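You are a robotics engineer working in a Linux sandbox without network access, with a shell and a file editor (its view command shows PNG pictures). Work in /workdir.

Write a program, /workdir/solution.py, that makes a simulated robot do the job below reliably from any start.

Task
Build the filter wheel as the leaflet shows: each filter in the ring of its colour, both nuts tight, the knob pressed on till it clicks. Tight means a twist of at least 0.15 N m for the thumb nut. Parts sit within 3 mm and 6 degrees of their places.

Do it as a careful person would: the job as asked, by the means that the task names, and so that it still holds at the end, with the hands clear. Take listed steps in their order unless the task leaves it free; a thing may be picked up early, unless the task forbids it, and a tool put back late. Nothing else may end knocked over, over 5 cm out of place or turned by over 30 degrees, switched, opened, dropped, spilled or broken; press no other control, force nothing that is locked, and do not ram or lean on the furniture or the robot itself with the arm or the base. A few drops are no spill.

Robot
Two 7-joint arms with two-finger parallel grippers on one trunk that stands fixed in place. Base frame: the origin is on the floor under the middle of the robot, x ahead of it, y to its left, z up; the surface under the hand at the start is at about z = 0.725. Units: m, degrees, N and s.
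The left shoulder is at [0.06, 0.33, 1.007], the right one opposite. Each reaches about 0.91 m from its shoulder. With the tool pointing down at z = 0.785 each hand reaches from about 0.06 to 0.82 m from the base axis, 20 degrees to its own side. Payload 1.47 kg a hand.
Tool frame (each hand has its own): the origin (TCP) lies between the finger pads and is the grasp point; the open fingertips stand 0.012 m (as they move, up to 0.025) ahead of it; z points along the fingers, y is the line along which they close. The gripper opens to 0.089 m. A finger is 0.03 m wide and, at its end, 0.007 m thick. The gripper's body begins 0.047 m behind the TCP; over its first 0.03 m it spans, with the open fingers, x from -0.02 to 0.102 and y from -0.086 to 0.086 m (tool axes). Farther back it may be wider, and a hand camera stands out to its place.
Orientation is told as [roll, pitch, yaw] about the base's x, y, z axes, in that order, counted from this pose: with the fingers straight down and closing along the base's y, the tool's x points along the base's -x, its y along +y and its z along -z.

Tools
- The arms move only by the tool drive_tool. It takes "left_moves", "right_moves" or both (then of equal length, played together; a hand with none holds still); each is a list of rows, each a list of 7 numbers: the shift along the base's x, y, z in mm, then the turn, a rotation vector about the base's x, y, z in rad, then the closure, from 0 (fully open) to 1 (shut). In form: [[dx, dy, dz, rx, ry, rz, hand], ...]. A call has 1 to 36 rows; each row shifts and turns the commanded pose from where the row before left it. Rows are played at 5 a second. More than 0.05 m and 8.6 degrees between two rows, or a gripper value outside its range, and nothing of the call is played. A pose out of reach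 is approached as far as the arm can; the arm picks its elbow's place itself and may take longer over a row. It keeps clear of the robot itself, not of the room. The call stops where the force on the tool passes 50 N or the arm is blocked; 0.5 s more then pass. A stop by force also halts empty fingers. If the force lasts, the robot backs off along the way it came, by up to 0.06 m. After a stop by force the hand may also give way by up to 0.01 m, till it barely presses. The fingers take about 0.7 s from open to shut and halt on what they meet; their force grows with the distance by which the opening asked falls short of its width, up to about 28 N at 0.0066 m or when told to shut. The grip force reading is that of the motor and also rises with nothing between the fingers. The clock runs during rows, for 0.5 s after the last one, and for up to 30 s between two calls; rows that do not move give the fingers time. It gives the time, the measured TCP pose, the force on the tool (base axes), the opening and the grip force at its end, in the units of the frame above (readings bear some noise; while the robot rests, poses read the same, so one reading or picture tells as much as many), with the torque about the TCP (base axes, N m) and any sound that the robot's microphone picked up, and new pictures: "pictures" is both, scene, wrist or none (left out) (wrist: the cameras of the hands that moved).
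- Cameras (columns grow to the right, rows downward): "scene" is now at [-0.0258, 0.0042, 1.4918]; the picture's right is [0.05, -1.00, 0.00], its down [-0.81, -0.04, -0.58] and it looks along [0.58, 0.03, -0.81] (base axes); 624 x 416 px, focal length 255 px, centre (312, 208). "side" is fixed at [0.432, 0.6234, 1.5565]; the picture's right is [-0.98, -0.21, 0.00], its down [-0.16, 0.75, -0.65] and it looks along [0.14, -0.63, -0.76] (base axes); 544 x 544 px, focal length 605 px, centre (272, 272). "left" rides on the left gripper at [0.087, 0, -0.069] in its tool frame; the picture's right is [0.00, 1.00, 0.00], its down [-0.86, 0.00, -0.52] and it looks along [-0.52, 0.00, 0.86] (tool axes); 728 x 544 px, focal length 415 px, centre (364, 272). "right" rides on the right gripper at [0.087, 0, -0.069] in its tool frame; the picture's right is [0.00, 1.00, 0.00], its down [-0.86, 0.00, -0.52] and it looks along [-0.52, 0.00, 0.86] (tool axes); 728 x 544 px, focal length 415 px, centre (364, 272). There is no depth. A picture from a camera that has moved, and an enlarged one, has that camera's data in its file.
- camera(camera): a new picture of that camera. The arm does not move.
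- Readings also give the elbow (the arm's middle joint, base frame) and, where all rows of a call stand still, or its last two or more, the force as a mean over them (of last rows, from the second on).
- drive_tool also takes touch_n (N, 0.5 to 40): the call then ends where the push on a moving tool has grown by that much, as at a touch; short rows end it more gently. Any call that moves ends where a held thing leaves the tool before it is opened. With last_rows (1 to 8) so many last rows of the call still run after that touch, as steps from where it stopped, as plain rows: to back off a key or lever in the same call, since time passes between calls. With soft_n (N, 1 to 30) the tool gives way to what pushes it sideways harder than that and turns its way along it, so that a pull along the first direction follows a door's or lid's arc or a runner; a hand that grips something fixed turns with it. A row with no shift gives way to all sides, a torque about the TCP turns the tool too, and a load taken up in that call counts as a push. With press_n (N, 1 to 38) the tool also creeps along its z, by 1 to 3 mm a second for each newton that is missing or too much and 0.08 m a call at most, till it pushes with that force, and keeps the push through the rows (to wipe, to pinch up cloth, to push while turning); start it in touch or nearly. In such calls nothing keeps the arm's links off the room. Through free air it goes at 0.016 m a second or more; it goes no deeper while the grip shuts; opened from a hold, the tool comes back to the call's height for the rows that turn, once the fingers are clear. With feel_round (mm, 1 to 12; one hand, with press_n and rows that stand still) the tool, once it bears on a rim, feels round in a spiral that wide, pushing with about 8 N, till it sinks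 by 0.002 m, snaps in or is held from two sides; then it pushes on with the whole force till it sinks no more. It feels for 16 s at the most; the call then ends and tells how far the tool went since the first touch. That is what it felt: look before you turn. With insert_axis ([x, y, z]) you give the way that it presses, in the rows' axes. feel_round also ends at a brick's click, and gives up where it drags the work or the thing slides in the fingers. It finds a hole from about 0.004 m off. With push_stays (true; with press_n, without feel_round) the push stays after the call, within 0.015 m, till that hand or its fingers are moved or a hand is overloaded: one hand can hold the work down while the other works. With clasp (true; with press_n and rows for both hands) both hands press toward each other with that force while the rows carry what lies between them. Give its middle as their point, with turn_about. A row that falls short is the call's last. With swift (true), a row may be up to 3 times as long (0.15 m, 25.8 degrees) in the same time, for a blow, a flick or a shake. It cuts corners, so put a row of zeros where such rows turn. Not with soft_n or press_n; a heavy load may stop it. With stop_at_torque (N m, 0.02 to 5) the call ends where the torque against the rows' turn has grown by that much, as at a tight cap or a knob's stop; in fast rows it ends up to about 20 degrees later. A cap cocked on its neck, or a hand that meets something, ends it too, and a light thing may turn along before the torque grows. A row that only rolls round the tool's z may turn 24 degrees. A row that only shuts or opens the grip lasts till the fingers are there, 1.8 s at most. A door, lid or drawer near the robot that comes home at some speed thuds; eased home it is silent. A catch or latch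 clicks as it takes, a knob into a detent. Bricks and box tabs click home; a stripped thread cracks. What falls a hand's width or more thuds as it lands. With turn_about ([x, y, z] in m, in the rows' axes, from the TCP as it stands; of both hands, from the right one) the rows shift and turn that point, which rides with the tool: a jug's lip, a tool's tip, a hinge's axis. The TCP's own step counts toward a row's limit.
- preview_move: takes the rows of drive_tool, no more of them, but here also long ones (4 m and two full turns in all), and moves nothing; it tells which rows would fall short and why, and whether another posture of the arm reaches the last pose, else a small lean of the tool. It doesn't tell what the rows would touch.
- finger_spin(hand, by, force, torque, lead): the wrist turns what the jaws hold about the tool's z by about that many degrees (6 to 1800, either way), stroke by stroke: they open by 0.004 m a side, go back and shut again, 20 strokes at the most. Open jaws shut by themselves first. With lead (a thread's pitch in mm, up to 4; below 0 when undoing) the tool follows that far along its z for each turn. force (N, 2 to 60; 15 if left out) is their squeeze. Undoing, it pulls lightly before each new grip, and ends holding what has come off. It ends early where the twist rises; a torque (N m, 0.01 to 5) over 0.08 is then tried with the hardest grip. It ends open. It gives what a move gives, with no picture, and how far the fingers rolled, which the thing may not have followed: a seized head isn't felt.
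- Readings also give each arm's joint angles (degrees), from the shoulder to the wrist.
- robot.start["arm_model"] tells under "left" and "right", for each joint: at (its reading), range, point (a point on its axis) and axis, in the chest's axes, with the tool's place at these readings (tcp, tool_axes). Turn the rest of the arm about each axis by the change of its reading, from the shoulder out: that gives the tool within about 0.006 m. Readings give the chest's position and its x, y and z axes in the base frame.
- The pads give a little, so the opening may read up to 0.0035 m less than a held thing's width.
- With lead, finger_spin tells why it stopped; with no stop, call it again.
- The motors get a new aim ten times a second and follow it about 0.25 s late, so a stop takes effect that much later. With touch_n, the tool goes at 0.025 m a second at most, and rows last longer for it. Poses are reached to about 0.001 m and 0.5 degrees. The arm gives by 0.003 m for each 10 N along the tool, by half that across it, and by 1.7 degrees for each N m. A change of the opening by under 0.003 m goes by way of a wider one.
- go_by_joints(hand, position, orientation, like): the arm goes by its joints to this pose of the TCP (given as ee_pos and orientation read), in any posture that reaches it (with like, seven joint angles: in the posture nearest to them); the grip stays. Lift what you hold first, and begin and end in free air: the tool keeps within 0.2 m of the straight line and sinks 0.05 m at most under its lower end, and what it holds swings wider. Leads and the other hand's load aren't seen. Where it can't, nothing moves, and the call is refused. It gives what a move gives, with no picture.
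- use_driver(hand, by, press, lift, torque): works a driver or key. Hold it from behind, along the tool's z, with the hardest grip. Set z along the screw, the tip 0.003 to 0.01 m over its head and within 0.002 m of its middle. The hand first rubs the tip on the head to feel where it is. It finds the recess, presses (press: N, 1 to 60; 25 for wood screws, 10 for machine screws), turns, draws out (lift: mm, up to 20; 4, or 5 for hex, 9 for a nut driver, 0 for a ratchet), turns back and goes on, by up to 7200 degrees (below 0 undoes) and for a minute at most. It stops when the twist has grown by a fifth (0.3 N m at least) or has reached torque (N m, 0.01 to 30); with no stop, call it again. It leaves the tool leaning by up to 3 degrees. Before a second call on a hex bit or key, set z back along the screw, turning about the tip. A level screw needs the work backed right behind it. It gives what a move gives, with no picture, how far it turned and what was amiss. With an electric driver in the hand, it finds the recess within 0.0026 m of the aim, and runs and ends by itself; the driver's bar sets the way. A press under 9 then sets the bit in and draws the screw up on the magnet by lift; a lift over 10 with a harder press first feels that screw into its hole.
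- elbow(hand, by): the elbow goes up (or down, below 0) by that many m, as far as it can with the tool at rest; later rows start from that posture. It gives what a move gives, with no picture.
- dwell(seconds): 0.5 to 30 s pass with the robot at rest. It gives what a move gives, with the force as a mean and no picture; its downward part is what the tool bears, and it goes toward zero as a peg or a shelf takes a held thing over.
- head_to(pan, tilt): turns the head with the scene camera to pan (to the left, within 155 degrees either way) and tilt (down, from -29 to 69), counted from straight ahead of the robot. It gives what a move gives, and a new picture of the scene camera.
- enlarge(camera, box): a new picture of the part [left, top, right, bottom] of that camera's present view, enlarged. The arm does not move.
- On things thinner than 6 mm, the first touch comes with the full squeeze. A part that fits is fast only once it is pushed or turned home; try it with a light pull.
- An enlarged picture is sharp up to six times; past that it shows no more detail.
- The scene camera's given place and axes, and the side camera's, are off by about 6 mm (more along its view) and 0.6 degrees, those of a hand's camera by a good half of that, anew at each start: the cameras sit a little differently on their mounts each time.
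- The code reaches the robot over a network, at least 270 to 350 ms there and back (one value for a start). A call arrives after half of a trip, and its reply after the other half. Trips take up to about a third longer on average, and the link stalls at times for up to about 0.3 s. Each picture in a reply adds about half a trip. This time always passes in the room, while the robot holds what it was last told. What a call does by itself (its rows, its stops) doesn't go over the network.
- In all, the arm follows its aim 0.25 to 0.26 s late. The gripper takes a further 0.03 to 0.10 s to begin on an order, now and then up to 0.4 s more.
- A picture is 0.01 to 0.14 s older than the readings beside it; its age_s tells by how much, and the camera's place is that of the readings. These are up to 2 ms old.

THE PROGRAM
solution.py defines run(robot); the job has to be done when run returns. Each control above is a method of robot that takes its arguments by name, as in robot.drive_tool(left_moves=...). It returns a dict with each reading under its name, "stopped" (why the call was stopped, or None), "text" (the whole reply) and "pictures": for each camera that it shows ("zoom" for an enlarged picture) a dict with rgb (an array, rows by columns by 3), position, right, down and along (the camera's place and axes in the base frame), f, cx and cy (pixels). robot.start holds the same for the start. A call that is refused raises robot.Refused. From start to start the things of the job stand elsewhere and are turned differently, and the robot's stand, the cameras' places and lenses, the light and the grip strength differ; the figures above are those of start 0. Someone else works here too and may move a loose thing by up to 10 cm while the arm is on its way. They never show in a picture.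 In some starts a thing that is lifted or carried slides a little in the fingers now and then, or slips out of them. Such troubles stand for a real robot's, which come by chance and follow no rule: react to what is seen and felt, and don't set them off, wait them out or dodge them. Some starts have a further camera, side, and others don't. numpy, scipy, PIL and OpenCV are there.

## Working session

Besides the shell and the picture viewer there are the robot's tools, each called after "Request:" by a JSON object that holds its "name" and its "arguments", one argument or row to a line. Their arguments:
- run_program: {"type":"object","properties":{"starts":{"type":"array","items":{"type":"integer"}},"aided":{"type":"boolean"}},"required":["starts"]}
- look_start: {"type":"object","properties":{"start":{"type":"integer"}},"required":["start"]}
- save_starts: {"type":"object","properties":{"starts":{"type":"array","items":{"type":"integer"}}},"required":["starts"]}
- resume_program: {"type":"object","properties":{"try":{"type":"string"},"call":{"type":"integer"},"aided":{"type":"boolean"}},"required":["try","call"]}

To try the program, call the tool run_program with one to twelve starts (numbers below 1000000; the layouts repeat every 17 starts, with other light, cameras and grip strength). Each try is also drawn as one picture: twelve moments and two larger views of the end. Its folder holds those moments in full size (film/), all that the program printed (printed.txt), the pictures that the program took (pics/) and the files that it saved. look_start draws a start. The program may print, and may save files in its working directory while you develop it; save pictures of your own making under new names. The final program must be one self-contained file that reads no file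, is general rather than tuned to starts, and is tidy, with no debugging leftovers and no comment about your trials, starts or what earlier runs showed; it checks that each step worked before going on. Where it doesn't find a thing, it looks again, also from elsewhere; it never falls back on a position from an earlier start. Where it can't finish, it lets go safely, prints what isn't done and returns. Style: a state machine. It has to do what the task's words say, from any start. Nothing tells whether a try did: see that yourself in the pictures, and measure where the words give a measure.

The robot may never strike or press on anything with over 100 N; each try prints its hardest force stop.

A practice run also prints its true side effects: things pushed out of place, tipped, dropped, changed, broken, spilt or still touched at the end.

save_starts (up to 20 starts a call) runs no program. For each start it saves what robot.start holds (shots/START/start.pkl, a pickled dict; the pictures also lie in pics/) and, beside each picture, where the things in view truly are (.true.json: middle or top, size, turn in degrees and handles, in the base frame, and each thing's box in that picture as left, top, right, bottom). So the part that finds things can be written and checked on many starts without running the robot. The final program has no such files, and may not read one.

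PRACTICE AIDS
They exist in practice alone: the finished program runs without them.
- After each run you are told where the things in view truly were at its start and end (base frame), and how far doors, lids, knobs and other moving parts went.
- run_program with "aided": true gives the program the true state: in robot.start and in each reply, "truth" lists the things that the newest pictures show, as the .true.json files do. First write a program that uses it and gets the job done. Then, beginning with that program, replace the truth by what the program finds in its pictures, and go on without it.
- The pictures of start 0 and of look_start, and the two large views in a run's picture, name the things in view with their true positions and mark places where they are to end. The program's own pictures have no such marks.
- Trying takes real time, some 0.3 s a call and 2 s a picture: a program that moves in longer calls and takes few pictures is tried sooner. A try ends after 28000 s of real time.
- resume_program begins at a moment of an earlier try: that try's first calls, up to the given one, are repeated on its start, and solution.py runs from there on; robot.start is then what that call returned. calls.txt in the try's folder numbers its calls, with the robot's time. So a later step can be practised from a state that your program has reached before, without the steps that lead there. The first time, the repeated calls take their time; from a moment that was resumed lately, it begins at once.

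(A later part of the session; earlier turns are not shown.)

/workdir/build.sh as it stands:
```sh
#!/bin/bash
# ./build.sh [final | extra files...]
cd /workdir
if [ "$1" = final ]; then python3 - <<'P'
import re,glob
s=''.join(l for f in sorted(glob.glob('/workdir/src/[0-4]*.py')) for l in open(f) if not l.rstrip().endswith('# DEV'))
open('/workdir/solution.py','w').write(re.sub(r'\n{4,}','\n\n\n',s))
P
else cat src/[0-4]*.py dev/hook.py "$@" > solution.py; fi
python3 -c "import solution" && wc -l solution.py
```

```bash
cd /workdir; cat src/30_arm.py src/35_plan.py
```

```text
# --------------------------------------------------------------------------------------- arms
# A hand's pose has its z axis up the tool and its fingers closing along y. The camera is at -x.

SHOULDERS = {"left": np.array([0.06, 0.33, 1.007]), "right": np.array([0.06, -0.33, 1.007])}
ARM_LENGTH, WRIST_LENGTH, WRIST_OFFSET = 0.649, 0.2467, 0.076
WIDEST = 88.8 * MM
TRAVEL_Z, HIGH_Z = 0.87, 1.0
ROW_SHIFT, ROW_TURN, MOST_ROWS = 35 * MM, 7.5, 36
GIVE = np.array([0.15, 0.15, 0.3]) * MM  # how far the arm gives to each newton


def finger_length(width):
    """How far the fingertips stand ahead of the grasp point at this opening."""
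    return np.sqrt((55 * MM) ** 2 - (width / 2 - 8.93 * MM) ** 2) - 30.04 * MM


@functools.cache
def gripper_points(width):
    """Points on the underside of the gripper, in the hand's frame."""
    tip = -finger_length(width) / MM
    profile = ((0, 0, 15), (7, 0, 15), (13, 8, 8), (15, 42, 11), (25, 53, 12), (36, 59, 12), (48, 65, 12))
    points = [(x, side * (width / 2 / MM + out), tip + up) for out, up, half in profile
              for x in np.linspace(-half, half, 5) for side in (-1, 1)]
    points += [(x, y, 46) for x in (-25, 0, 25) for y in np.linspace(-50, 50, 7)]
    points += [(x, y, z) for x, z in ((-72, 64), (-90, 60), (-106, 72), (-106, 97), (58, 76), (58, 115), (38, 180))
               for y in (-14, 0, 14)]
    return np.array(points) * MM


def spare_reach(hand, poses):
    """How much farther the arm could stretch at these poses."""
    axis = poses[..., :3, 2]
    wrist = poses[..., :3, 3] + WRIST_LENGTH * axis - SHOULDERS[hand]
    along = (wrist * axis).sum(-1)
    across = np.sqrt((wrist ** 2).sum(-1) - along ** 2)
    return ARM_LENGTH - np.hypot(along, across - WRIST_OFFSET)


def bearing(hand, poses):
    """The direction from the shoulder to these poses."""
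    way = poses[..., :3, 3] - SHOULDERS[hand]
    return np.degrees(np.arctan2(way[..., 1], way[..., 0]))


def twist(hand, poses):
    """How far the wrist is rolled from the middle of its range at these poses."""
    return wrap(np.degrees(np.arctan2(poses[..., 1, 0], poses[..., 0, 0])) - bearing(hand, poses) - 180)


class Arm:
    def __init__(self, robot, hand):
        self.robot, self.hand = robot, hand
        self.reply = robot.start
        self.side = np.sign(SHOULDERS[hand][1])
        self.closure = 0.0
        self.heard = ""
        self.mount, self.base = np.zeros(6), None
        picture = robot.start["pictures"].get(hand) or robot.camera(camera=hand)["pictures"][hand]
        self.plain = View(picture)
        self.lens = inverse(self.pose) @ self.plain.reported

    def read(self, name):
        return self.reply[f"{self.hand}_{name}"]

    @property
    def pose(self):
        roll, pitch, yaw = self.read("orientation")
        return frame(self.read("ee_pos"), yaw, pitch, roll)

    @property
    def width(self):
        return self.read("gripper_width")

    @property
    def force(self):
        return np.array(self.read("force"))

    def take_in(self, reply):
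        self.reply = reply
        self.heard += str(reply.get("heard", ""))
        return reply["stopped"] or ""

    def drive(self, rows, **options):
        """Plays rows of shift (m) and turn (rad). Gives the reason if the call was stopped."""
        rows = [[*(float(v) / MM for v in row[:3]), *map(float, row[3:]), self.closure] for row in rows]
        for first in range(0, len(rows), MOST_ROWS):
            moves = {f"{self.hand}_moves": rows[first:first + MOST_ROWS]}
            stopped = self.take_in(self.robot.drive_tool(**moves, pictures="none", **options))
            if stopped:
                return stopped
        return ""

    def within_reach(self, pose, spare=6 * MM):
        for _ in range(3):
            short = max(spare - spare_reach(self.hand, pose), 0)
            pose = frame(frame(yaw=bearing(self.hand, pose))[:3, 0] * -short) @ pose
        return pose

    def path_through(self, *targets, stride=ROW_SHIFT):
        """Poses along straight lines, on which the wrist rolls within its range."""
        start = self.pose
        rolled = self.side * self.read("joint angles")[6]
        rolled += wrap(twist(self.hand, start) - rolled)
        path = [start]
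        for target in targets:
            ends = [Rotation.from_matrix(pose[:3, :3]).as_euler("xyz", degrees=True)
                    for pose in (start, target)]
            turn = ends[1] - ends[0]
            aim = twist(self.hand, target)
            sweep = aim - rolled + bearing(self.hand, target) - bearing(self.hand, start)
            turn[2] = wrap(turn[2]) if abs(wrap(turn[2])) < 20 else sweep
            shift = target[:3, 3] - start[:3, 3]
            count = int(max(np.linalg.norm(shift) / stride, np.linalg.norm(turn) / ROW_TURN)) + 1
            path += [self.within_reach(frame(start[:3, 3] + t * shift, *(ends[0] + t * turn)[::-1]))
                     for t in np.arange(1, count) / count] + [target]
            start, rolled = target, aim
        return path

    def rows_through(self, *targets, stride=ROW_SHIFT):
        path = self.path_through(*targets, stride=stride)
        return [[*(after - before)[:3, 3], *Rotation.from_matrix(after[:3, :3] @ before[:3, :3].T).as_rotvec()]
                for before, after in zip(path, path[1:])]

    def move(self, *targets):
        """Goes through free air. Tells whether it has arrived."""
        for _ in range(3):
            stopped = self.drive(self.rows_through(*targets))
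            if stopped:
                raise Trouble(f"the {self.hand} arm was stopped: {stopped}")
            targets = targets[-1:]
            miss = np.linalg.norm((self.pose - targets[0])[:3, 3])
            if miss > 4 * MM: note("  MISS", (self.pose - targets[0])[:3, 3] / MM, targets[0][:3, 3], self.read("orientation"), self.read("joint angles"), spare_reach(self.hand, targets[0]) / MM, twist(self.hand, targets[0]), [l[-90:] for l in self.reply["text"].split("\n") if "reach" in l])  # DEV
            if not 2.5 * MM < miss < 40 * MM:
                break
        return miss < 4 * MM

    def unfold(self, target):
        """Goes by the joints, high over the bench, to face the target with the elbow up."""
        self.move(self.within_reach(at_height(self.pose, max(self.pose[2, 3], HIGH_Z)), 20 * MM))
        aim, rolled = bearing(self.hand, target), twist(self.hand, target)
        position = SHOULDERS[self.hand][:2] + 0.46 * frame(yaw=aim)[:2, 0]
        note("  unfold", self.hand, self.read("joint angles"))  # DEV
        stopped = self.take_in(self.robot.go_by_joints(
            hand=self.hand, position=[*map(float, position), HIGH_Z], orientation=[0, 0, float(wrap(aim + 180 + rolled))],
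            like=[float(-self.side * aim), 10, 0, 95, 0, 75, float(self.side * rolled)]))
        if stopped:
            raise Trouble(f"the {self.hand} arm was stopped: {stopped}")

    def cramped(self):
        """Whether the arm is in a posture from which a joint may run into its end."""
        swing, lean, upper_roll, _, lower_roll = self.read("joint angles")[:5]
        aside = swing + self.side * bearing(self.hand, self.pose)
        return lean < -35 or max(abs(aside), abs(upper_roll), abs(lower_roll)) > 45

    def travel(self, target, safe_height=lambda pose: TRAVEL_Z):
        """Goes up, across at a safe height, and down to the target."""
        for _ in range(2):
            path = self.path_through(target)
            heights = ndimage.maximum_filter1d([safe_height(pose) for pose in path], 3)
            heights = np.maximum(heights, np.linspace(path[0][2, 3], target[2, 3], len(path)))
            path = [self.within_reach(at_height(pose, z)) for pose, z in zip(path, heights)]
            if self.move(*path, target):
                return
            self.unfold(target)
        raise Trouble(f"the {self.hand} arm does not get to its pose")

    def visit(self, target):
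        """Takes the empty hand to a pose over the bench."""
        if self.cramped():
            self.unfold(target)
        self.travel(target)

    def lower(self, z, *waypoints, push=4):
        """Goes down to a height, or till the tool bears on something. Gives how far it fell short."""
        for _ in range(4):
            top = waypoints[-1] if waypoints else frame(GIVE * self.force * (1 - UP)) @ self.pose
            before = self.pose[2, 3]
            stopped = self.drive(self.rows_through(*waypoints, at_height(top, z), stride=5 * MM), touch_n=push)
            if stopped and "force" not in stopped:
                raise Trouble(f"the {self.hand} arm was stopped: {stopped}")
            if min(before - self.pose[2, 3], self.pose[2, 3] - z - 0.4 * MM) < 0.8 * MM:
                break
            waypoints = ()
        return self.pose[2, 3] - z

    def descend(self, target):
        """Lowers the open fingers to a pose, the last bit afresh. Tells whether they got there."""
        z = target[2, 3]
        for height, step in ((z + 3 * MM, 8 * MM), (z, 1 * MM)):
            if self.lower(height, at_height(target, max(self.pose[2, 3] - step, height)), push=5) > 2.5 * MM:
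                return False
        return True

    def unload(self):
        """Backs off till the tool bears on next to nothing."""
        for _ in range(4):
            if np.linalg.norm(self.force) > 6:
                self.drive([[*np.clip(GIVE * self.force, -10 * MM, 10 * MM), 0, 0, 0]])

    def rise(self, height):
        self.move(self.within_reach(lifted(self.pose, height), 3 * MM))

    def park(self):
        pose = frame([0.25, 0.5 * self.side, 1.05])
        if np.linalg.norm((self.pose - pose)[:3, 3]) > 20 * MM:
            rolled = np.clip(twist(self.hand, self.pose), -120, 120)
            self.travel(pose @ frame(yaw=bearing(self.hand, pose) + 180 + rolled))

    def set_fingers(self, width, wait=True):
        self.closure = float(np.clip(1 - width / WIDEST, 0, 1))
        if wait:
            self.drive(np.zeros((2, 6)))

    def seen_pose(self, view):
        """The hand's pose as it follows from the place of its camera."""
        return view.reported @ inverse(self.lens)

    def look(self, point=None, radius=None):
        """A picture of the hand's camera, enlarged on a point if one is given."""
        if point is None:
            picture = self.robot.camera(camera=self.hand)["pictures"][self.hand]
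        else:
            self.plain.pose = self.pose @ self.lens @ nudge(self.mount)
            size = np.array(self.plain.rgb.shape[1::-1])
            half = size * np.clip(radius * self.plain.scale(point) / size[1], 1 / 12, 0.49)
            middle = np.clip(self.plain.project(point), half, size - half)
            box = [int(v) for v in (*(middle - half), *(middle + half))]
            picture = self.robot.enlarge(camera=self.hand, box=box)["pictures"]["zoom"]
        view = View(picture, self.mount)
        hand = self.seen_pose(view)
        tip, inner = -finger_length(self.width), self.width / 2 + 0.5 * MM
        for side in (-1, 1):
            for outer, half, lowest in ((8, 15.5, -0.5), (14, 9, 7)):
                view.block(carry(hand, list(itertools.product(
                    (-half * MM, half * MM), (side * inner, side * (inner + outer * MM)),
                    (tip + lowest * MM, 30 * MM)))))
        return view


def head_view(robot):
    """The bench as the head camera sees it, joined from enlarged pictures."""
    wide = View(robot.head_to(pan=0, tilt=52)["pictures"]["scene"])
    x0, x1, y0, y1 = BENCH_AREA
    corners = wide.project([[x, y, z] for x, z in ((x0, BENCH_Z), (x1, BENCH_Z + 0.1)) for y in (y0, y1)])
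    size = np.array(wide.rgb.shape[1::-1])
    low, high = np.clip(corners.min(0), 0, size), np.clip(corners.max(0), 0, size)
    counts = np.array([3, 2])
    tile = (high - low + 4 * (counts - 1)) / counts
    tiles = []
    for index in itertools.product(*map(range, counts)):
        corner = low + (tile - 4) * index
        box = [int(v) for v in (*corner, *(corner + tile))]
        tiles.append(robot.enlarge(camera="scene", box=box)["pictures"]["zoom"])
    return stitch(tiles)


# ----------------------------------------------------------------------------------- planning

@dataclass(frozen=True)
class Step:
    """A part and its seat in the base's frame."""
    name: str
    kind: str
    colour: str
    seat: np.ndarray


@dataclass(frozen=True)
class Handling:
    """The width that is gripped and the heights between which the part has it, the fingertips'
    height over its foot, and the height over its seat at which it first meets its counterpart."""
    width: float
    low: float
    high: float
    tip: float
    mouth: float


HANDLING = {kind: Handling(*np.multiply(sizes, MM)) for kind, sizes in {
    "bush": (25, 0, 12, 4, 66), "disc": (28, 8, 26, 13, 54), "filter": (24, 7, 17, 10, 7),
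    "bar": (32, 0, 10, 3, 24), "nut": (25.5, 4.5, 15, 7, 12), "knob": (32, 0, 19, 7, 14)}.items()}

DISC_SEAT = frame(SHAPES["bush"].height * UP)
BAR_TOP = POST_TOP + BAR_SIZE[2]

# The leaflet fits green, teal, blue and purple, then white, red, orange and yellow. Blue and
# orange stand next to the posts, so each goes in while the rings beside it are still empty.
STEPS = (
    Step("spacer bush", "bush", "yellow", frame()),
    Step("filter disc", "disc", "black", DISC_SEAT),
    *(Step(f"{colour} filter", "filter", colour, DISC_SEAT @ frame(ring_centre(colour) - 7 * MM * UP))
      for colour in ("blue", "green", "teal", "purple", "orange", "white", "red", "yellow")),
    Step("bridge bar", "bar", "blue", frame(POST_TOP * UP, 90)),
    Step("left thumb nut", "nut", "yellow", frame([0, POST_Y, BAR_TOP])),
    Step("right thumb nut", "nut", "yellow", frame([0, -POST_Y, BAR_TOP])),
    Step("knob", "knob", "black", frame(BAR_TOP * UP)),
)

YAWS = np.arange(0, 360, 5)
SPINS = np.array([frame(yaw=yaw) for yaw in YAWS])
FITTING_TILTS = (0, 3, 6, -3, -6)
PICK_GAP, SEAT_GAP = 14 * MM, 5 * MM
FORBIDDEN = 1000
STAGING_COST = 3
CARRY_HEIGHT = 42 * MM


@dataclass
class Block:
    """An upright obstacle: a rectangle with rounded corners and a flat top."""
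    pose: np.ndarray
    radius: float
    top: float
    half: tuple = (0, 0)

    def distance(self, points):
        local = carry(inverse(self.pose), points)
        beyond = abs(local[..., :2]) - self.half
        aside = np.linalg.norm(np.maximum(beyond, 0), axis=-1) + np.minimum(beyond.max(-1), 0) - self.radius
        above = local[..., 2] - self.top
        return np.where(above > 0, np.hypot(np.maximum(aside, 0), above), aside)

    def corners(self, margin=0.0):
        out = circle((0, 0, 0), 1, 16)[:, :3]
        ring = np.sign(out) * [*self.half, 0] + (self.radius + margin) * out
        return carry(self.pose, np.vstack([ring, ring + self.top * UP]))


def blocks_of(kind, pose):
    if kind == "base":
        posts = [(0, 5.5 * MM, SHAFT_TOP)] + [(y, radius, top) for y in (POST_Y, -POST_Y)
                                              for radius, top in ((8 * MM, POST_TOP), (3 * MM, STUD_TOP))]
        foot = lifted(pose, -PLATE_SIZE[2])
        return [Block(foot, 0, PLATE_SIZE[2], (PLATE_SIZE[0] / 2, PLATE_SIZE[1] / 2)),
                Block(foot, 0, 8 * MM, (12 * MM, 118 * MM)),
                *(Block(pose @ frame([0, y, 0]), radius, top) for y, radius, top in posts)]
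    if kind == "bar":
        return [Block(pose, 0, BAR_SIZE[2], (BAR_SIZE[0] / 2, BAR_SIZE[1] / 2))]
    shape = SHAPES[kind]
    if kind == "disc":
        return [Block(pose, radius * MM, top * MM) for radius, _, top in shape.solids]
    return [Block(pose, shape.radius, shape.height)]


class Surroundings:
    """All else that stands on the bench, taken to be as tall as the picture allows."""
    LEVEL, LEVELS, CELL = 15 * MM, 12, 3

    def __init__(self, chart, known):
        eye = chart.view.eye
        strange = np.uint8(chart.things())
        for block in known:
            cells = np.int32(chart.cast(block.corners(7 * MM)))
            cv2.fillConvexPoly(strange, cv2.convexHull(cells[::-1].T.copy()), 0)
        strange = cv2.morphologyEx(strange, cv2.MORPH_OPEN, disk(3))
        self.origin, self.bench = chart.origin, chart.bench
        ground = chart.points[::self.CELL, ::self.CELL]
        taken, self.maps = True, []
        for level in range(self.LEVELS):
            shrink = (chart.origin[2] - eye[2]) / (self.bench + level * self.LEVEL - eye[2])
            taken = taken & (strange[chart.cell(eye + (ground - eye) * shrink)] > 0)
            self.maps.append(ndimage.distance_transform_edt(~taken) - ndimage.distance_transform_edt(taken))
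        self.maps = np.array(self.maps) * self.CELL * MM

    def distance(self, points):
        """The picture overstates what leans away from the camera, so higher points get more room."""
        height = np.maximum(points[..., 2] - self.bench, 0)
        cells = np.moveaxis((points - self.origin)[..., :2], -1, 0) / (self.CELL * MM)
        index = [np.floor(height / self.LEVEL), *cells]
        return ndimage.map_coordinates(self.maps, index, order=1, mode="nearest") + 0.3 * height


def grip_on(kind, tilt, tip=None):
    """The hand's pose in the frame of an upright part that it holds."""
    handling = HANDLING[kind]
    tip = (tip or handling.tip) + 15 * MM * np.sin(np.radians(abs(tilt)))
    return frame(tip * UP, 0, tilt) @ frame(finger_length(handling.width) * UP)


def pose_costs(hand, poses, width, blocks, surroundings):
    """How awkward each of these poses is for a hand with this opening."""
    spare, rolled = spare_reach(hand, poses), abs(twist(hand, poses))
    cost = np.exp(-np.maximum(spare, 0) / (15 * MM)) + np.exp((spare - 0.45) / 0.02) + 0.3 * (rolled / 140) ** 4
    leaning = np.degrees(np.arccos(np.clip(poses[:, 2, 2], -1, 1)))
    cost += FORBIDDEN * ((spare < 6 * MM) | (rolled + leaning > 165) | (rolled > 140) | (leaning > 62))
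    open_to = cost < FORBIDDEN
    if not open_to.any():
        return cost
    points = gripper_points(width) @ poses[open_to, :3, :3].transpose(0, 2, 1) + poses[open_to, None, :3, 3]
    extra = FORBIDDEN * (points[..., 2].min(1) < surroundings.bench + 1.5 * MM)
    room = surroundings.distance(points).min(1)
    extra = extra + 2 * np.exp(-np.maximum(room, 0) / (8 * MM)) + np.maximum(-room, 0) / (4 * MM)
    for block in blocks:
        if block.distance(poses[:, :3, 3]).min() < 0.14:
            room = block.distance(points).min(1)
            extra += np.exp(-np.maximum(room, 0) / (3 * MM)) + FORBIDDEN * (room < 0.5 * MM)
    cost[open_to] += extra
    return cost


@dataclass
class Plan:
    """A grip, in the part's frame, and where the part goes: onto its seat, turned by so much, or
    to a pose on the bench from which it is taken again."""
    cost: float
    hand: str
    grip: np.ndarray
    turn: float = 0.0
    spot: np.ndarray = None


def fitting_plans(kind, pose, seat, blocks, surroundings):
    """Ways to take an upright part straight to its seat."""
    width, across = HANDLING[kind].width, YAWS % 180 == 0
    for hand, tilt in itertools.product(SHOULDERS, (0,) if kind in ("nut", "knob") else FITTING_TILTS):
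        grip = grip_on(kind, tilt)
        total = (pose_costs(hand, pose @ SPINS @ grip, width + PICK_GAP, blocks, surroundings)[:, None]
                 + pose_costs(hand, seat @ SPINS @ grip, width + SEAT_GAP, blocks, surroundings))
        if kind == "bar":
            total += FORBIDDEN * ~(across[:, None] & across)
        if kind == "disc":
            total += FORBIDDEN * (YAWS[:, None] != YAWS)
        first, second = np.unravel_index(np.argmin(total), total.shape)
        yield Plan(total[first, second] + 0.06 * abs(tilt), hand, SPINS[first] @ grip, YAWS[second] - YAWS[first])


def relay_grips(kind, lean):
    """Grips on a part that leans so far, each with its cost and a pose in which the part can be
    let go over the bench: about upright, or on its side if it cannot be turned that far."""
    handling, hull = HANDLING[kind], hull_of(kind)
    middle = (handling.low + handling.high) / 2 * UP
    band = np.linspace(handling.low, handling.high, 21)[:, None] * UP
    rests = [(0, 0.0)] + [(side * pitch, cost) for side in (-1, 1) if lean > UPRIGHT and kind not in LARGE
                          for pitch, cost in ((8, 0.3), (16, 0.8), (90, 5.0), (98, 5.6))]
    rests = [(frame(pitch=pitch) @ frame(-middle), cost) for pitch, cost in rests]
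    rests = [(lifted(rest, -carry(rest, hull)[:, 2].min()), cost) for rest, cost in rests]
    for pitch in range(-180, 180, 5):
        if abs(abs(pitch) - lean) > 40:
            continue
        for across, depth in itertools.product(np.arange(-12, 13, 3) * MM, np.arange(-2, 7, 2) * MM):
            tip = frame(middle, 0, pitch) @ frame([across, 0, -depth])
            on_pad = carry(inverse(tip), band)
            inside = np.minimum(on_pad[:, 2], 15 * MM - abs(on_pad[:, 0])).max()
            if inside < 2.5 * MM:
                continue
            grip = tip @ frame(finger_length(handling.width) * UP)
            for rest, cost in rests:
                drop = max(2.5 * MM - carry(rest @ grip, gripper_points(handling.width))[:, 2].min(), 0)
                if drop < 7 * MM and lean_of(rest @ grip) < 62:
                    cost += 6 * np.exp(-inside / (2 * MM)) + (drop / (4 * MM)) ** 2 + 20 * abs(across)
                    yield cost + 0.02 * abs(abs(pitch) - lean) + 0.01 * lean_of(rest @ grip), grip, lifted(rest, drop)


def relay_plan(kind, pose, spot, blocks, surroundings):
    """The easiest way to take a part as it lies and to set it down on a spot."""
    width, best = HANDLING[kind].width, Plan(FORBIDDEN, None, None)
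    body = blocks_of(kind, pose)[:1] if kind == "disc" else []
    for cost, grip, rest in sorted(relay_grips(kind, lean_of(pose)), key=lambda option: option[0]):
        for hand in SHOULDERS if STAGING_COST + cost < best.cost else ():
            poses = pose @ SPINS @ grip
            picking = pose_costs(hand, poses, width + PICK_GAP, blocks + body, surroundings)
            picking += 4 * abs(poses[:, 2, 1]) + FORBIDDEN * (kind == "bar") * (YAWS % 180 != 0)
            if STAGING_COST + cost + picking.min() < best.cost:
                placing = pose_costs(hand, spot @ SPINS @ rest @ grip, width + PICK_GAP, blocks, surroundings)
                total = STAGING_COST + cost + picking.min() + placing.min()
                if total < best.cost:
                    spin = SPINS[picking.argmin()]
                    best = Plan(total, hand, spin @ grip, spot=spot @ SPINS[placing.argmin()] @ rest @ inverse(spin))
    return best


def free_spot(kind, near, blocks, surroundings):
    """A place on the bench with room all round, where both hands reach."""
    grid = np.mgrid[0.36:0.62:0.01, -0.3:0.3:0.01].reshape(2, -1).T
    points = np.c_[grid, np.full(len(grid), surroundings.bench + 2 * MM)]
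    room = np.min([thing.distance(points) for thing in (surroundings, *blocks)], axis=0) - radius_of(kind)
    spots = np.array([frame([*xy, surroundings.bench]) for xy in grid])
    spare = np.min([spare_reach(hand, lifted(spots, 0.1)) for hand in SHOULDERS], axis=0)
    score = (np.minimum(room, 45 * MM) + np.minimum(spare - 50 * MM, 0)
             - 0.04 * np.linalg.norm(grid - near[:2, 3], axis=1))
    return spots[np.argmax(score)]


def make_plan(kind, pose, seat, blocks, surroundings):
    """The easiest way to bring a part from its pose to its seat, or nearer to it."""
    upright = lean_of(pose) < UPRIGHT
    plans = list(fitting_plans(kind, levelled(pose), seat, blocks, surroundings)) if upright else []
    if all(plan.cost > STAGING_COST for plan in plans):
        spot = free_spot(kind, seat if upright else pose, blocks, surroundings)
        if gap(spot, pose) > 30 * MM or not upright:
            plans.append(relay_plan(kind, pose, spot, blocks, surroundings))
    plan = min(plans, key=lambda option: option.cost)
    if plan.cost >= FORBIDDEN:
        raise Trouble(f"no hand can get at the {kind}")
    return plan


def carrying_height(pose, load, blocks, surroundings):
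    """The height at which a hand with its load, given as points in its frame, clears everything."""
    points = carry(pose, load)
    for rise in surroundings.bench + np.arange(CARRY_HEIGHT, 0.125, 6 * MM) - points[:, 2].min():
        if all(thing.distance(points + rise * UP).min() > 11 * MM for thing in (surroundings, *blocks)):
            break
    return pose[2, 3] + rise


def viewpoints(hand, place, blocks, surroundings):
    """Three poses from which a hand's camera sees a place from different sides."""
    centre = frame([*place[:2], surroundings.bench + 10 * MM])
    rigs = [np.array([centre @ frame(yaw=bearing(hand, centre), pitch=-tilt) @ frame(yaw=180 + rolled)
                      @ frame([-30 * MM, 0, height]) for rolled in (-115, 0, 115)])
            for height in (0.145, 0.22) for tilt in (0, 12, 24, 36)]
    costs = [pose_costs(hand, rig, WIDEST, blocks, surroundings).sum() + 0.3 * k for k, rig in enumerate(rigs)]
    return min(costs), hand, rigs[np.argmin(costs)]
```

```bash
cd /workdir; ls runs/023_start10/film runs/022_start10/film; sed -n 40,50p runs/022_start10/log.txt; sed -n 74,82p runs/022_start10/log.txt; python3 -c "
import glob,cv2,numpy as np
a=sorted(glob.glob('runs/023_start10/film/*'))
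ims=[cv2.imread(f) for f in a]
print([i.shape for i in ims])
sel=[ims[k][130:260,230:450] for k in (5,6,7,8,9,10)]
sel=[cv2.resize(s,None,fx=2,fy=2,interpolation=cv2.INTER_CUBIC) for s in sel]
cv2.imwrite('w/m.png',np.vstack([np.hstack(sel[:3]),np.hstack(sel[3:])]))
"
```

```text
runs/022_start10/film:
00_0s.png
01_26s.png
02_60s.png
03_86s.png
04_119s.png
05_156s.png
06_206s.png
07_260s.png
08_326s.png
09_410s.png
10_686s.png
11_832s.png

runs/023_start10/film:
00_0s.png
01_32s.png
02_59s.png
03_94s.png
04_126s.png
05_163s.png
06_228s.png
07_287s.png
08_362s.png
09_493s.png
10_743s.png
11_889s.png
   off [3.43, -0.03, 9.96] short -0.04 [-0.1, -0.3, 0.0]
  disc [0.17, 0.27] 1.22 0.42 0.75
 verify [-0.63, -0.44] 0.0 0.58
== teal filter right 1.18 tilt 0.0  212.7
 seen [-2.05, -0.52] 0.73
 grip 24.1 [-1.47, 0.47, 0.2] 0.63
 insert 0 slid [0.06, 0.11, 0.0] 0.56
  disc [-0.05, 0.43] 1.36 0.15 0.35
   off [-4.46, 0.48, 14.17] short -0.93 [1.3, -0.7, 1.1]
  disc [0.05, 0.12] 0.56 0.63 0.62
 verify [-0.88, 0.21] 0.0 0.56
  disc [-0.38, 0.05] 3.1 0.67 0.59
 verify [-0.72, 0.29] -0.0 0.67
== red filter right 1.41 tilt 3.0  310.5
  MISS [-1.8, 0.7, -3.6] [0.25, 0.5, 1.05] [0.1, 0.1, -161.3] [-2.8, -51.8, -25.1, 140.0, -19.4, 88.9, 0.1] 308.49 -23.15 []
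  unfold right [-16.7, -47.5, -16.3, 139.9, -12.1, 86.5, -38.1]
 seen [-1.51, 0.06] 0.74
 grip 23.8 [-1.65, 0.43, -0.2] 0.62
 insert 0 slid [0.11, -0.07, 0.0] 0.62
  disc [0.1, 0.65] 3.16 0.12 0.43
[(400, 640, 3), (400, 640, 3), (400, 640, 3), (400, 640, 3), (400, 640, 3), (400, 640, 3), (400, 640, 3), (400, 640, 3), (400, 640, 3), (400, 640, 3), (400, 640, 3), (400, 640, 3)]
```

View /workdir/w/m.png

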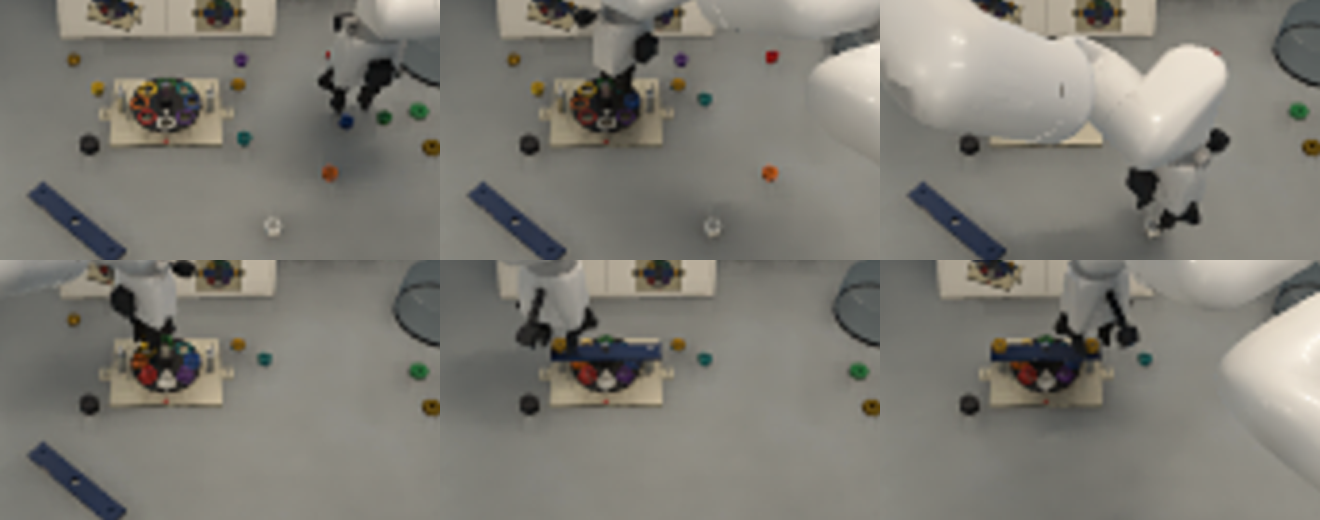

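```bash
cd /workdir; ./build.sh dev/dump.py; cat dev/dump.py dev/hook.py
```

```text
1837 solution.py


import pickle


class DumpJob(Job):
    dumps = 0

    def dump(self, charts, place, blocks):
        self.dumps += 1
        if self.dumps < 25:
            pickle.dump(dict(views=[(c.view.rgb, c.view.focal, c.view.centre, c.view.pose, c.view.clear > 0.5) for c in charts], place=place, bench=self.bench,
                         blocks=[(b.pose, b.radius, b.top, b.half) for b in blocks], kind=self.step.kind, colour=self.step.colour), open(f"insp{self.dumps:02d}.pkl", "wb"))
        note("  inspect", self.dumps, self.arm.hand, np.array(place))

    def inspect(self, place):
        if self.dumps > 45:
            self.troubles = 99
            raise Trouble("DEV: too many inspections")
        return Job.inspect(self, place)


def run(robot):
    DumpJob(Spy(robot)).run()


class Spy:
    """DEV: prints unusual lines of each reply."""
    def __init__(self, robot):
        self._r = robot
        self.start, self.Refused = robot.start, robot.Refused
        self.n = 0

    def __getattr__(self, name):
        fn = getattr(self._r, name)

        def call(**kw):
            r = fn(**kw)
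            self.n += 1; self.last = r
            odd = {k: v for k, v in r.items() if not k.startswith(("left", "right", "chest", "head", "text", "stopped", "time", "pictures", "truth", "taken")) and "times;" not in k}
            if odd and name != "finger_spin" or "sound" in r.get("text", "") or "hear" in r.get("text", ""):
                note("   [%d %s]" % (self.n, name), odd)
            if r.get("stopped") and "as much as was asked" not in r["stopped"]:
                note("   [%d %s] STOP" % (self.n, name), r["stopped"][:150])
            return r
        return call


def run(robot):
    Job(Spy(robot)).run()
```

Request:
{"name": "run_program", "arguments": {
  "starts": [14,15,16,17,18,20,21,24]
}}

```text
start 14: the program ran to its end; ended at 1118 s after 394 calls; force stops 0; side effects: none; picture: runs/024_start14/film.png
truly, at the start (base frame, m): spacer bush middle [0.635, 0.208, 0.731], turned -151.0 degrees; filter disc middle [0.605, 0.319, 0.738], turned -108.0 degrees; purple filter middle [0.75, -0.091, 0.734], turned 71.0 degrees; blue filter middle [0.679, -0.227, 0.734], turned -45.0 degrees; teal filter middle [0.533, 0.051, 0.734], turned -141.0 degrees; green filter middle [0.525, 0.101, 0.734], turned 84.0 degrees; yellow filter middle [0.786, 0.028, 0.734], turned 41.0 degrees; orange filter middle [0.783, 0.116, 0.734], turned 122.0 degrees; red filter middle [0.667, -0.071, 0.734], turned 52.0 degrees; white filter middle [0.455, -0.198, 0.734], turned 47.0 degrees; bridge bar middle [0.77, 0.314, 0.73], turned 96.0 degrees; thumb nut middle [0.483, 0.259, 0.733], turned 16.0 degrees; thumb nut middle [0.463, 0.132, 0.733], turned -174.0 degrees; wheel knob middle [0.666, -0.126, 0.735], turned -68.0 degrees
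truly, at the end (base frame, m): spacer bush middle [0.635, 0.071, 0.743], turned -108.0 degrees; filter disc middle [0.635, 0.07, 0.762], turned -90.0 degrees; purple filter middle [0.603, 0.039, 0.759], turned 112.0 degrees; blue filter middle [0.635, 0.026, 0.759], turned -77.0 degrees; teal filter middle [0.666, 0.039, 0.759], turned -96.0 degrees; green filter middle [0.68, 0.07, 0.759], turned 104.0 degrees; yellow filter middle [0.667, 0.102, 0.759], turned -11.0 degrees; orange filter middle [0.635, 0.115, 0.759], turned 22.0 degrees; red filter middle [0.603, 0.102, 0.759], turned 153.0 degrees; white filter middle [0.59, 0.07, 0.759], turned 46.0 degrees; bridge bar middle [0.635, 0.07, 0.784], turned 90.0 degrees; thumb nut middle [0.635, -0.006, 0.797], turned -61.0 degrees; thumb nut middle [0.635, 0.146, 0.797], turned 155.0 degrees; wheel knob middle [0.635, 0.07, 0.799], turned -8.0 degrees
grip: the spacer bush does not show between the fingers
insert: the blue filter has slid in the fingers
approach: the purple filter is not where it was
insert: the left arm was stopped: stopped in row 13 (left hand): the held thing left the tool; the commanded pose is now the measured one
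The filter wheel is built.

start 15: the program ran to its end; ended at 817 s after 271 calls; force stops 0; side effects: none; picture: runs/024_start15/film.png
truly, at the start (base frame, m): spacer bush middle [0.512, 0.157, 0.731], turned 26.0 degrees; filter disc middle [0.481, 0.256, 0.738], turned 2.0 degrees; purple filter middle [0.495, -0.233, 0.734], turned -43.0 degrees; blue filter middle [0.505, -0.1, 0.734], turned -8.0 degrees; teal filter middle [0.499, -0.283, 0.734], turned -114.0 degrees; green filter middle [0.628, -0.26, 0.734], turned 39.0 degrees; yellow filter middle [0.714, -0.09, 0.734], turned -26.0 degrees; orange filter middle [0.418, 0.113, 0.734], turned 88.0 degrees; red filter middle [0.471, -0.027, 0.734], turned 149.0 degrees; white filter middle [0.697, -0.193, 0.734], turned 40.0 degrees; bridge bar middle [0.683, 0.254, 0.73], turned -89.0 degrees; thumb nut middle [0.737, 0.152, 0.733], turned -87.0 degrees; thumb nut middle [0.698, -0.025, 0.733], turned -22.0 degrees; wheel knob middle [0.599, -0.172, 0.735], turned 23.0 degrees; clamp washer middle [0.505, -0.425, 0.729], turned -90.0 degrees; rotor thumb nut middle [0.58, -0.42, 0.733], turned 90.0 degrees
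truly, at the end (base frame, m): spacer bush middle [0.585, 0.02, 0.743], turned 1.0 degrees; filter disc middle [0.585, 0.02, 0.762], turned -90.0 degrees; purple filter middle [0.553, -0.012, 0.759], turned -65.0 degrees; blue filter middle [0.585, -0.025, 0.759], turned 12.0 degrees; teal filter middle [0.617, -0.012, 0.759], turned -134.0 degrees; green filter middle [0.63, 0.02, 0.759], turned 39.0 degrees; yellow filter middle [0.616, 0.052, 0.759], turned -124.0 degrees; orange filter middle [0.585, 0.064, 0.759], turned 123.0 degrees; red filter middle [0.553, 0.052, 0.759], turned -170.0 degrees; white filter middle [0.54, 0.02, 0.759], turned 11.0 degrees; bridge bar middle [0.585, 0.02, 0.784], turned -90.0 degrees; thumb nut middle [0.585, -0.056, 0.797], turned -3.0 degrees; thumb nut middle [0.585, 0.096, 0.797], turned -64.0 degrees; wheel knob middle [0.585, 0.02, 0.799], turned 83.0 degrees; clamp washer middle [0.505, -0.425, 0.729], turned -90.0 degrees; rotor middle [0.54, -0.54, 0.738], turned -70.0 degrees
verify: the orange filter does not seem to sit in its place
The filter wheel is built.

start 16: the program ran to its end; ended at 818 s after 291 calls; force stops 0; side effects: none; picture: runs/024_start16/film.png
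truly, at the start (base frame, m): spacer bush middle [0.434, 0.104, 0.731], turned 171.0 degrees; filter disc middle [0.554, 0.351, 0.738], turned 124.0 degrees; purple filter middle [0.724, -0.018, 0.734], turned -18.0 degrees; blue filter middle [0.411, -0.105, 0.734], turned 145.0 degrees; teal filter middle [0.603, -0.194, 0.734], turned 107.0 degrees; green filter middle [0.508, -0.044, 0.734], turned -33.0 degrees; yellow filter middle [0.511, 0.139, 0.734], turned 45.0 degrees; orange filter middle [0.613, -0.061, 0.734], turned 5.0 degrees; red filter middle [0.5, 0.071, 0.734], turned 123.0 degrees; white filter middle [0.53, -0.167, 0.734], turned 128.0 degrees; bridge bar middle [0.756, 0.315, 0.73], turned -92.0 degrees; thumb nut middle [0.68, -0.082, 0.733], turned 57.0 degrees; thumb nut middle [0.626, -0.137, 0.733], turned 114.0 degrees; wheel knob middle [0.41, 0.051, 0.735], turned 11.0 degrees
truly, at the end (base frame, m): spacer bush middle [0.635, 0.121, 0.743], turned -153.0 degrees; filter disc middle [0.635, 0.121, 0.762], turned -90.0 degrees; purple filter middle [0.603, 0.089, 0.759], turned -78.0 degrees; blue filter middle [0.635, 0.076, 0.759], turned 104.0 degrees; teal filter middle [0.667, 0.089, 0.759], turned 119.0 degrees; green filter middle [0.68, 0.121, 0.759], turned 8.0 degrees; yellow filter middle [0.667, 0.153, 0.759], turned 10.0 degrees; orange filter middle [0.635, 0.166, 0.759], turned -38.0 degrees; red filter middle [0.603, 0.152, 0.759], turned -152.0 degrees; white filter middle [0.59, 0.121, 0.759], turned 116.0 degrees; bridge bar middle [0.636, 0.121, 0.784], turned 90.0 degrees; thumb nut middle [0.635, 0.044, 0.797], turned 64.0 degrees; thumb nut middle [0.635, 0.196, 0.797], turned 103.0 degrees; wheel knob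 middle [0.635, 0.12, 0.799], turned 21.0 degrees
insert: the spacer bush has slid in the fingers
The filter wheel is built.

start 17: the program ran to its end; ended at 840 s after 309 calls; force stops 0; side effects: none; picture: runs/024_start17/film.png
truly, at the start (base frame, m): spacer bush middle [0.641, -0.104, 0.731], turned -22.0 degrees; filter disc middle [0.403, 0.187, 0.738], turned -68.0 degrees; purple filter middle [0.686, 0.095, 0.734], turned 12.0 degrees; blue filter middle [0.407, -0.24, 0.734], turned -103.0 degrees; teal filter middle [0.509, -0.131, 0.734], turned -119.0 degrees; green filter middle [0.428, -0.129, 0.734], turned 56.0 degrees; yellow filter middle [0.583, -0.187, 0.734], turned -14.0 degrees; orange filter middle [0.717, 0.138, 0.734], turned -175.0 degrees; red filter middle [0.576, -0.123, 0.734], turned 174.0 degrees; white filter middle [0.653, -0.255, 0.734], turned 13.0 degrees; bridge bar middle [0.644, 0.256, 0.73], turned -93.0 degrees; thumb nut middle [0.407, -0.04, 0.733], turned 84.0 degrees; thumb nut middle [0.47, 0.032, 0.733], turned 134.0 degrees; wheel knob middle [0.72, -0.008, 0.735], turned -97.0 degrees; clamp washer middle [0.505, -0.425, 0.729], turned -90.0 degrees; rotor thumb nut middle [0.58, -0.42, 0.733], turned 90.0 degrees
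truly, at the end (base frame, m): spacer bush middle [0.585, 0.02, 0.743], turned -20.0 degrees; filter disc middle [0.585, 0.02, 0.762], turned -90.0 degrees; purple filter middle [0.553, -0.012, 0.759], turned -4.0 degrees; blue filter middle [0.585, -0.025, 0.759], turned -28.0 degrees; teal filter middle [0.617, -0.011, 0.759], turned -101.0 degrees; green filter middle [0.63, 0.021, 0.759], turned 104.0 degrees; yellow filter middle [0.617, 0.052, 0.759], turned -80.0 degrees; orange filter middle [0.585, 0.065, 0.759], turned -124.0 degrees; red filter middle [0.553, 0.052, 0.759], turned 139.0 degrees; white filter middle [0.54, 0.02, 0.759], turned -41.0 degrees; bridge bar middle [0.584, 0.021, 0.784], turned -90.0 degrees; thumb nut middle [0.585, 0.096, 0.797], turned 82.0 degrees; thumb nut middle [0.585, -0.056, 0.797], turned 132.0 degrees; wheel knob middle [0.585, 0.02, 0.799], turned -56.0 degrees; clamp washer middle [0.505, -0.425, 0.729], turned -90.0 degrees; rotor middle [0.54, -0.54, 0.738], turned -70.0 degrees
The filter wheel is built.

start 18: the program ran to its end; ended at 881 s after 311 calls; force stops 0; side effects: none; picture: runs/024_start18/film.png
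truly, at the start (base frame, m): spacer bush middle [0.655, 0.08, 0.731], turned -97.0 degrees; filter disc middle [0.501, 0.214, 0.738], turned -84.0 degrees; purple filter middle [0.675, -0.219, 0.734], turned 56.0 degrees; blue filter middle [0.546, -0.275, 0.734], turned 45.0 degrees; teal filter middle [0.635, -0.316, 0.734], turned 34.0 degrees; green filter middle [0.449, -0.068, 0.734], turned 156.0 degrees; yellow filter middle [0.714, -0.041, 0.734], turned -176.0 degrees; orange filter middle [0.631, -0.268, 0.734], turned 69.0 degrees; red filter middle [0.474, -0.383, 0.734], turned 96.0 degrees; white filter middle [0.68, -0.163, 0.734], turned 92.0 degrees; bridge bar middle [0.72, 0.186, 0.73], turned -81.0 degrees; thumb nut middle [0.51, 0.11, 0.733], turned -146.0 degrees; thumb nut middle [0.703, 0.038, 0.733], turned 85.0 degrees; wheel knob middle [0.701, -0.105, 0.735], turned 166.0 degrees; clamp washer middle [0.505, -0.475, 0.729], turned -90.0 degrees
truly, at the end (base frame, m): spacer bush middle [0.585, -0.03, 0.743], turned 26.0 degrees; filter disc middle [0.585, -0.029, 0.762], turned -90.0 degrees; purple filter middle [0.553, -0.061, 0.759], turned -10.0 degrees; blue filter middle [0.585, -0.074, 0.759], turned 129.0 degrees; teal filter middle [0.616, -0.061, 0.759], turned 139.0 degrees; green filter middle [0.629, -0.03, 0.759], turned 126.0 degrees; yellow filter middle [0.617, 0.002, 0.759], turned 80.0 degrees; orange filter middle [0.585, 0.015, 0.759], turned 162.0 degrees; red filter middle [0.553, 0.002, 0.759], turned 179.0 degrees; white filter middle [0.54, -0.029, 0.759], turned 72.0 degrees; bridge bar middle [0.586, -0.029, 0.784], turned -90.0 degrees; thumb nut middle [0.585, 0.046, 0.797], turned -144.0 degrees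; thumb nut middle [0.585, -0.106, 0.797], turned 78.0 degrees; wheel knob middle [0.585, -0.03, 0.799], turned -155.0 degrees; clamp washer middle [0.505, -0.475, 0.729], turned -90.0 degrees; rotor middle [0.54, -0.59, 0.738], turned -70.0 degrees
insert: the left arm was stopped: stopped in row 8 (left hand): the held thing left the tool; the commanded pose is now the measured one
approach: the white filter is not where it was
The filter wheel is built.

start 20: the program ran to its end; ended at 792 s after 258 calls; force stops 0; side effects: none; picture: runs/024_start20/film.png
truly, at the start (base frame, m): spacer bush middle [0.717, 0.12, 0.731], turned -116.0 degrees; filter disc middle [0.496, 0.386, 0.738], turned 83.0 degrees; purple filter middle [0.701, -0.131, 0.734], turned -75.0 degrees; blue filter middle [0.467, -0.076, 0.734], turned 20.0 degrees; teal filter middle [0.56, -0.083, 0.734], turned 134.0 degrees; green filter middle [0.379, -0.14, 0.734], turned 110.0 degrees; yellow filter middle [0.417, 0.131, 0.734], turned -166.0 degrees; orange filter middle [0.71, 0.19, 0.734], turned 54.0 degrees; red filter middle [0.464, -0.123, 0.734], turned 117.0 degrees; white filter middle [0.632, -0.076, 0.734], turned 168.0 degrees; bridge bar middle [0.696, 0.389, 0.73], turned -78.0 degrees; thumb nut middle [0.385, 0.198, 0.733], turned -20.0 degrees; thumb nut middle [0.418, -0.069, 0.733], turned 134.0 degrees; wheel knob middle [0.635, -0.192, 0.735], turned -52.0 degrees; clamp washer middle [0.505, -0.325, 0.729], turned -90.0 degrees
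truly, at the end (base frame, m): spacer bush middle [0.585, 0.12, 0.743], turned -25.0 degrees; filter disc middle [0.585, 0.12, 0.762], turned -90.0 degrees; purple filter middle [0.553, 0.089, 0.759], turned -85.0 degrees; blue filter middle [0.585, 0.075, 0.759], turned -15.0 degrees; teal filter middle [0.616, 0.088, 0.759], turned -154.0 degrees; green filter middle [0.63, 0.12, 0.759], turned 170.0 degrees; yellow filter middle [0.617, 0.152, 0.759], turned -174.0 degrees; orange filter middle [0.585, 0.165, 0.759], turned 90.0 degrees; red filter middle [0.553, 0.152, 0.759], turned -148.0 degrees; white filter middle [0.54, 0.12, 0.759], turned -107.0 degrees; bridge bar middle [0.585, 0.121, 0.784], turned -90.0 degrees; thumb nut middle [0.585, 0.044, 0.797], turned -60.0 degrees; thumb nut middle [0.585, 0.196, 0.797], turned 132.0 degrees; wheel knob middle [0.585, 0.12, 0.799], turned 22.0 degrees; rotor middle [0.54, -0.44, 0.738], turned -70.0 degrees; clamp washer middle [0.505, -0.325, 0.729], turned -90.0 degrees
The filter wheel is built.

start 21: the program ran to its end; ended at 805 s after 286 calls; force stops 0; side effects: none; picture: runs/024_start21/film.png
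truly, at the start (base frame, m): spacer bush middle [0.736, 0.089, 0.731], turned 149.0 degrees; filter disc middle [0.583, 0.434, 0.738], turned -4.0 degrees; purple filter middle [0.546, 0.023, 0.734], turned -167.0 degrees; blue filter middle [0.645, -0.08, 0.734], turned 139.0 degrees; teal filter middle [0.398, 0.153, 0.734], turned 126.0 degrees; green filter middle [0.533, -0.027, 0.734], turned -7.0 degrees; yellow filter middle [0.697, 0.167, 0.734], turned 82.0 degrees; orange filter middle [0.666, -0.019, 0.734], turned 134.0 degrees; red filter middle [0.561, -0.158, 0.734], turned 21.0 degrees; white filter middle [0.372, -0.05, 0.734], turned 38.0 degrees; bridge bar middle [0.719, 0.396, 0.73], turned -112.0 degrees; thumb nut middle [0.414, 0.346, 0.733], turned 129.0 degrees; thumb nut middle [0.705, 0.037, 0.733], turned 65.0 degrees; wheel knob middle [0.681, -0.223, 0.735], turned -69.0 degrees; clamp washer middle [0.505, -0.275, 0.729], turned -90.0 degrees; rotor thumb nut middle [0.58, -0.27, 0.733], turned 90.0 degrees
truly, at the end (base frame, m): spacer bush middle [0.585, 0.17, 0.743], turned -107.0 degrees; filter disc middle [0.585, 0.171, 0.762], turned -90.0 degrees; purple filter middle [0.553, 0.138, 0.759], turned 168.0 degrees; blue filter middle [0.585, 0.126, 0.759], turned -171.0 degrees; teal filter middle [0.617, 0.139, 0.759], turned -160.0 degrees; green filter middle [0.63, 0.17, 0.759], turned 68.0 degrees; yellow filter middle [0.617, 0.202, 0.759], turned 94.0 degrees; orange filter middle [0.585, 0.215, 0.759], turned 89.0 degrees; red filter middle [0.553, 0.203, 0.759], turned 125.0 degrees; white filter middle [0.54, 0.171, 0.759], turned 33.0 degrees; bridge bar middle [0.584, 0.171, 0.784], turned 90.0 degrees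; thumb nut middle [0.585, 0.246, 0.797], turned 78.0 degrees; thumb nut middle [0.585, 0.094, 0.797], turned 61.0 degrees; wheel knob middle [0.585, 0.17, 0.799], turned -105.0 degrees; rotor middle [0.54, -0.39, 0.738], turned -70.0 degrees; centrifuge base middle [0.58, -0.59, 0.802], turned -90.0 degrees
approach: the knob is not where it was
The filter wheel is built.

start 24: the program ran to its end; ended at 838 s after 298 calls; force stops 0; side effects: none; picture: runs/024_start24/film.png
truly, at the start (base frame, m): spacer bush middle [0.534, 0.218, 0.731], turned 89.0 degrees; filter disc middle [0.373, 0.216, 0.738], turned -88.0 degrees; purple filter middle [0.593, -0.067, 0.734], turned -82.0 degrees; blue filter middle [0.641, -0.071, 0.734], turned -38.0 degrees; teal filter middle [0.73, 0.048, 0.734], turned -175.0 degrees; green filter middle [0.439, 0.039, 0.734], turned 147.0 degrees; yellow filter middle [0.721, -0.093, 0.734], turned 1.0 degrees; orange filter middle [0.472, -0.087, 0.734], turned 88.0 degrees; red filter middle [0.698, 0.142, 0.734], turned 109.0 degrees; white filter middle [0.521, -0.197, 0.734], turned 97.0 degrees; bridge bar middle [0.723, 0.301, 0.73], turned -86.0 degrees; thumb nut middle [0.595, 0.231, 0.733], turned 60.0 degrees; thumb nut middle [0.712, -0.001, 0.733], turned -99.0 degrees; wheel knob middle [0.434, 0.097, 0.735], turned 48.0 degrees; clamp washer middle [0.505, -0.375, 0.729], turned -90.0 degrees; rotor thumb nut middle [0.58, -0.37, 0.733], turned 90.0 degrees
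truly, at the end (base frame, m): spacer bush middle [0.585, 0.07, 0.743], turned 69.0 degrees; filter disc middle [0.585, 0.07, 0.762], turned -90.0 degrees; purple filter middle [0.553, 0.038, 0.759], turned -18.0 degrees; blue filter middle [0.585, 0.025, 0.759], turned 52.0 degrees; teal filter middle [0.617, 0.039, 0.759], turned 31.0 degrees; green filter middle [0.629, 0.07, 0.759], turned -146.0 degrees; yellow filter middle [0.616, 0.102, 0.759], turned -45.0 degrees; orange filter middle [0.584, 0.115, 0.759], turned 42.0 degrees; red filter middle [0.553, 0.102, 0.759], turned -151.0 degrees; white filter middle [0.54, 0.07, 0.759], turned -158.0 degrees; bridge bar middle [0.584, 0.07, 0.784], turned -90.0 degrees; thumb nut middle [0.585, 0.146, 0.797], turned 65.0 degrees; thumb nut middle [0.585, -0.006, 0.797], turned -127.0 degrees; wheel knob middle [0.585, 0.07, 0.799], turned 42.0 degrees; clamp washer middle [0.505, -0.375, 0.729], turned -90.0 degrees; rotor middle [0.54, -0.49, 0.738], turned -70.0 degrees
The filter wheel is built.
```

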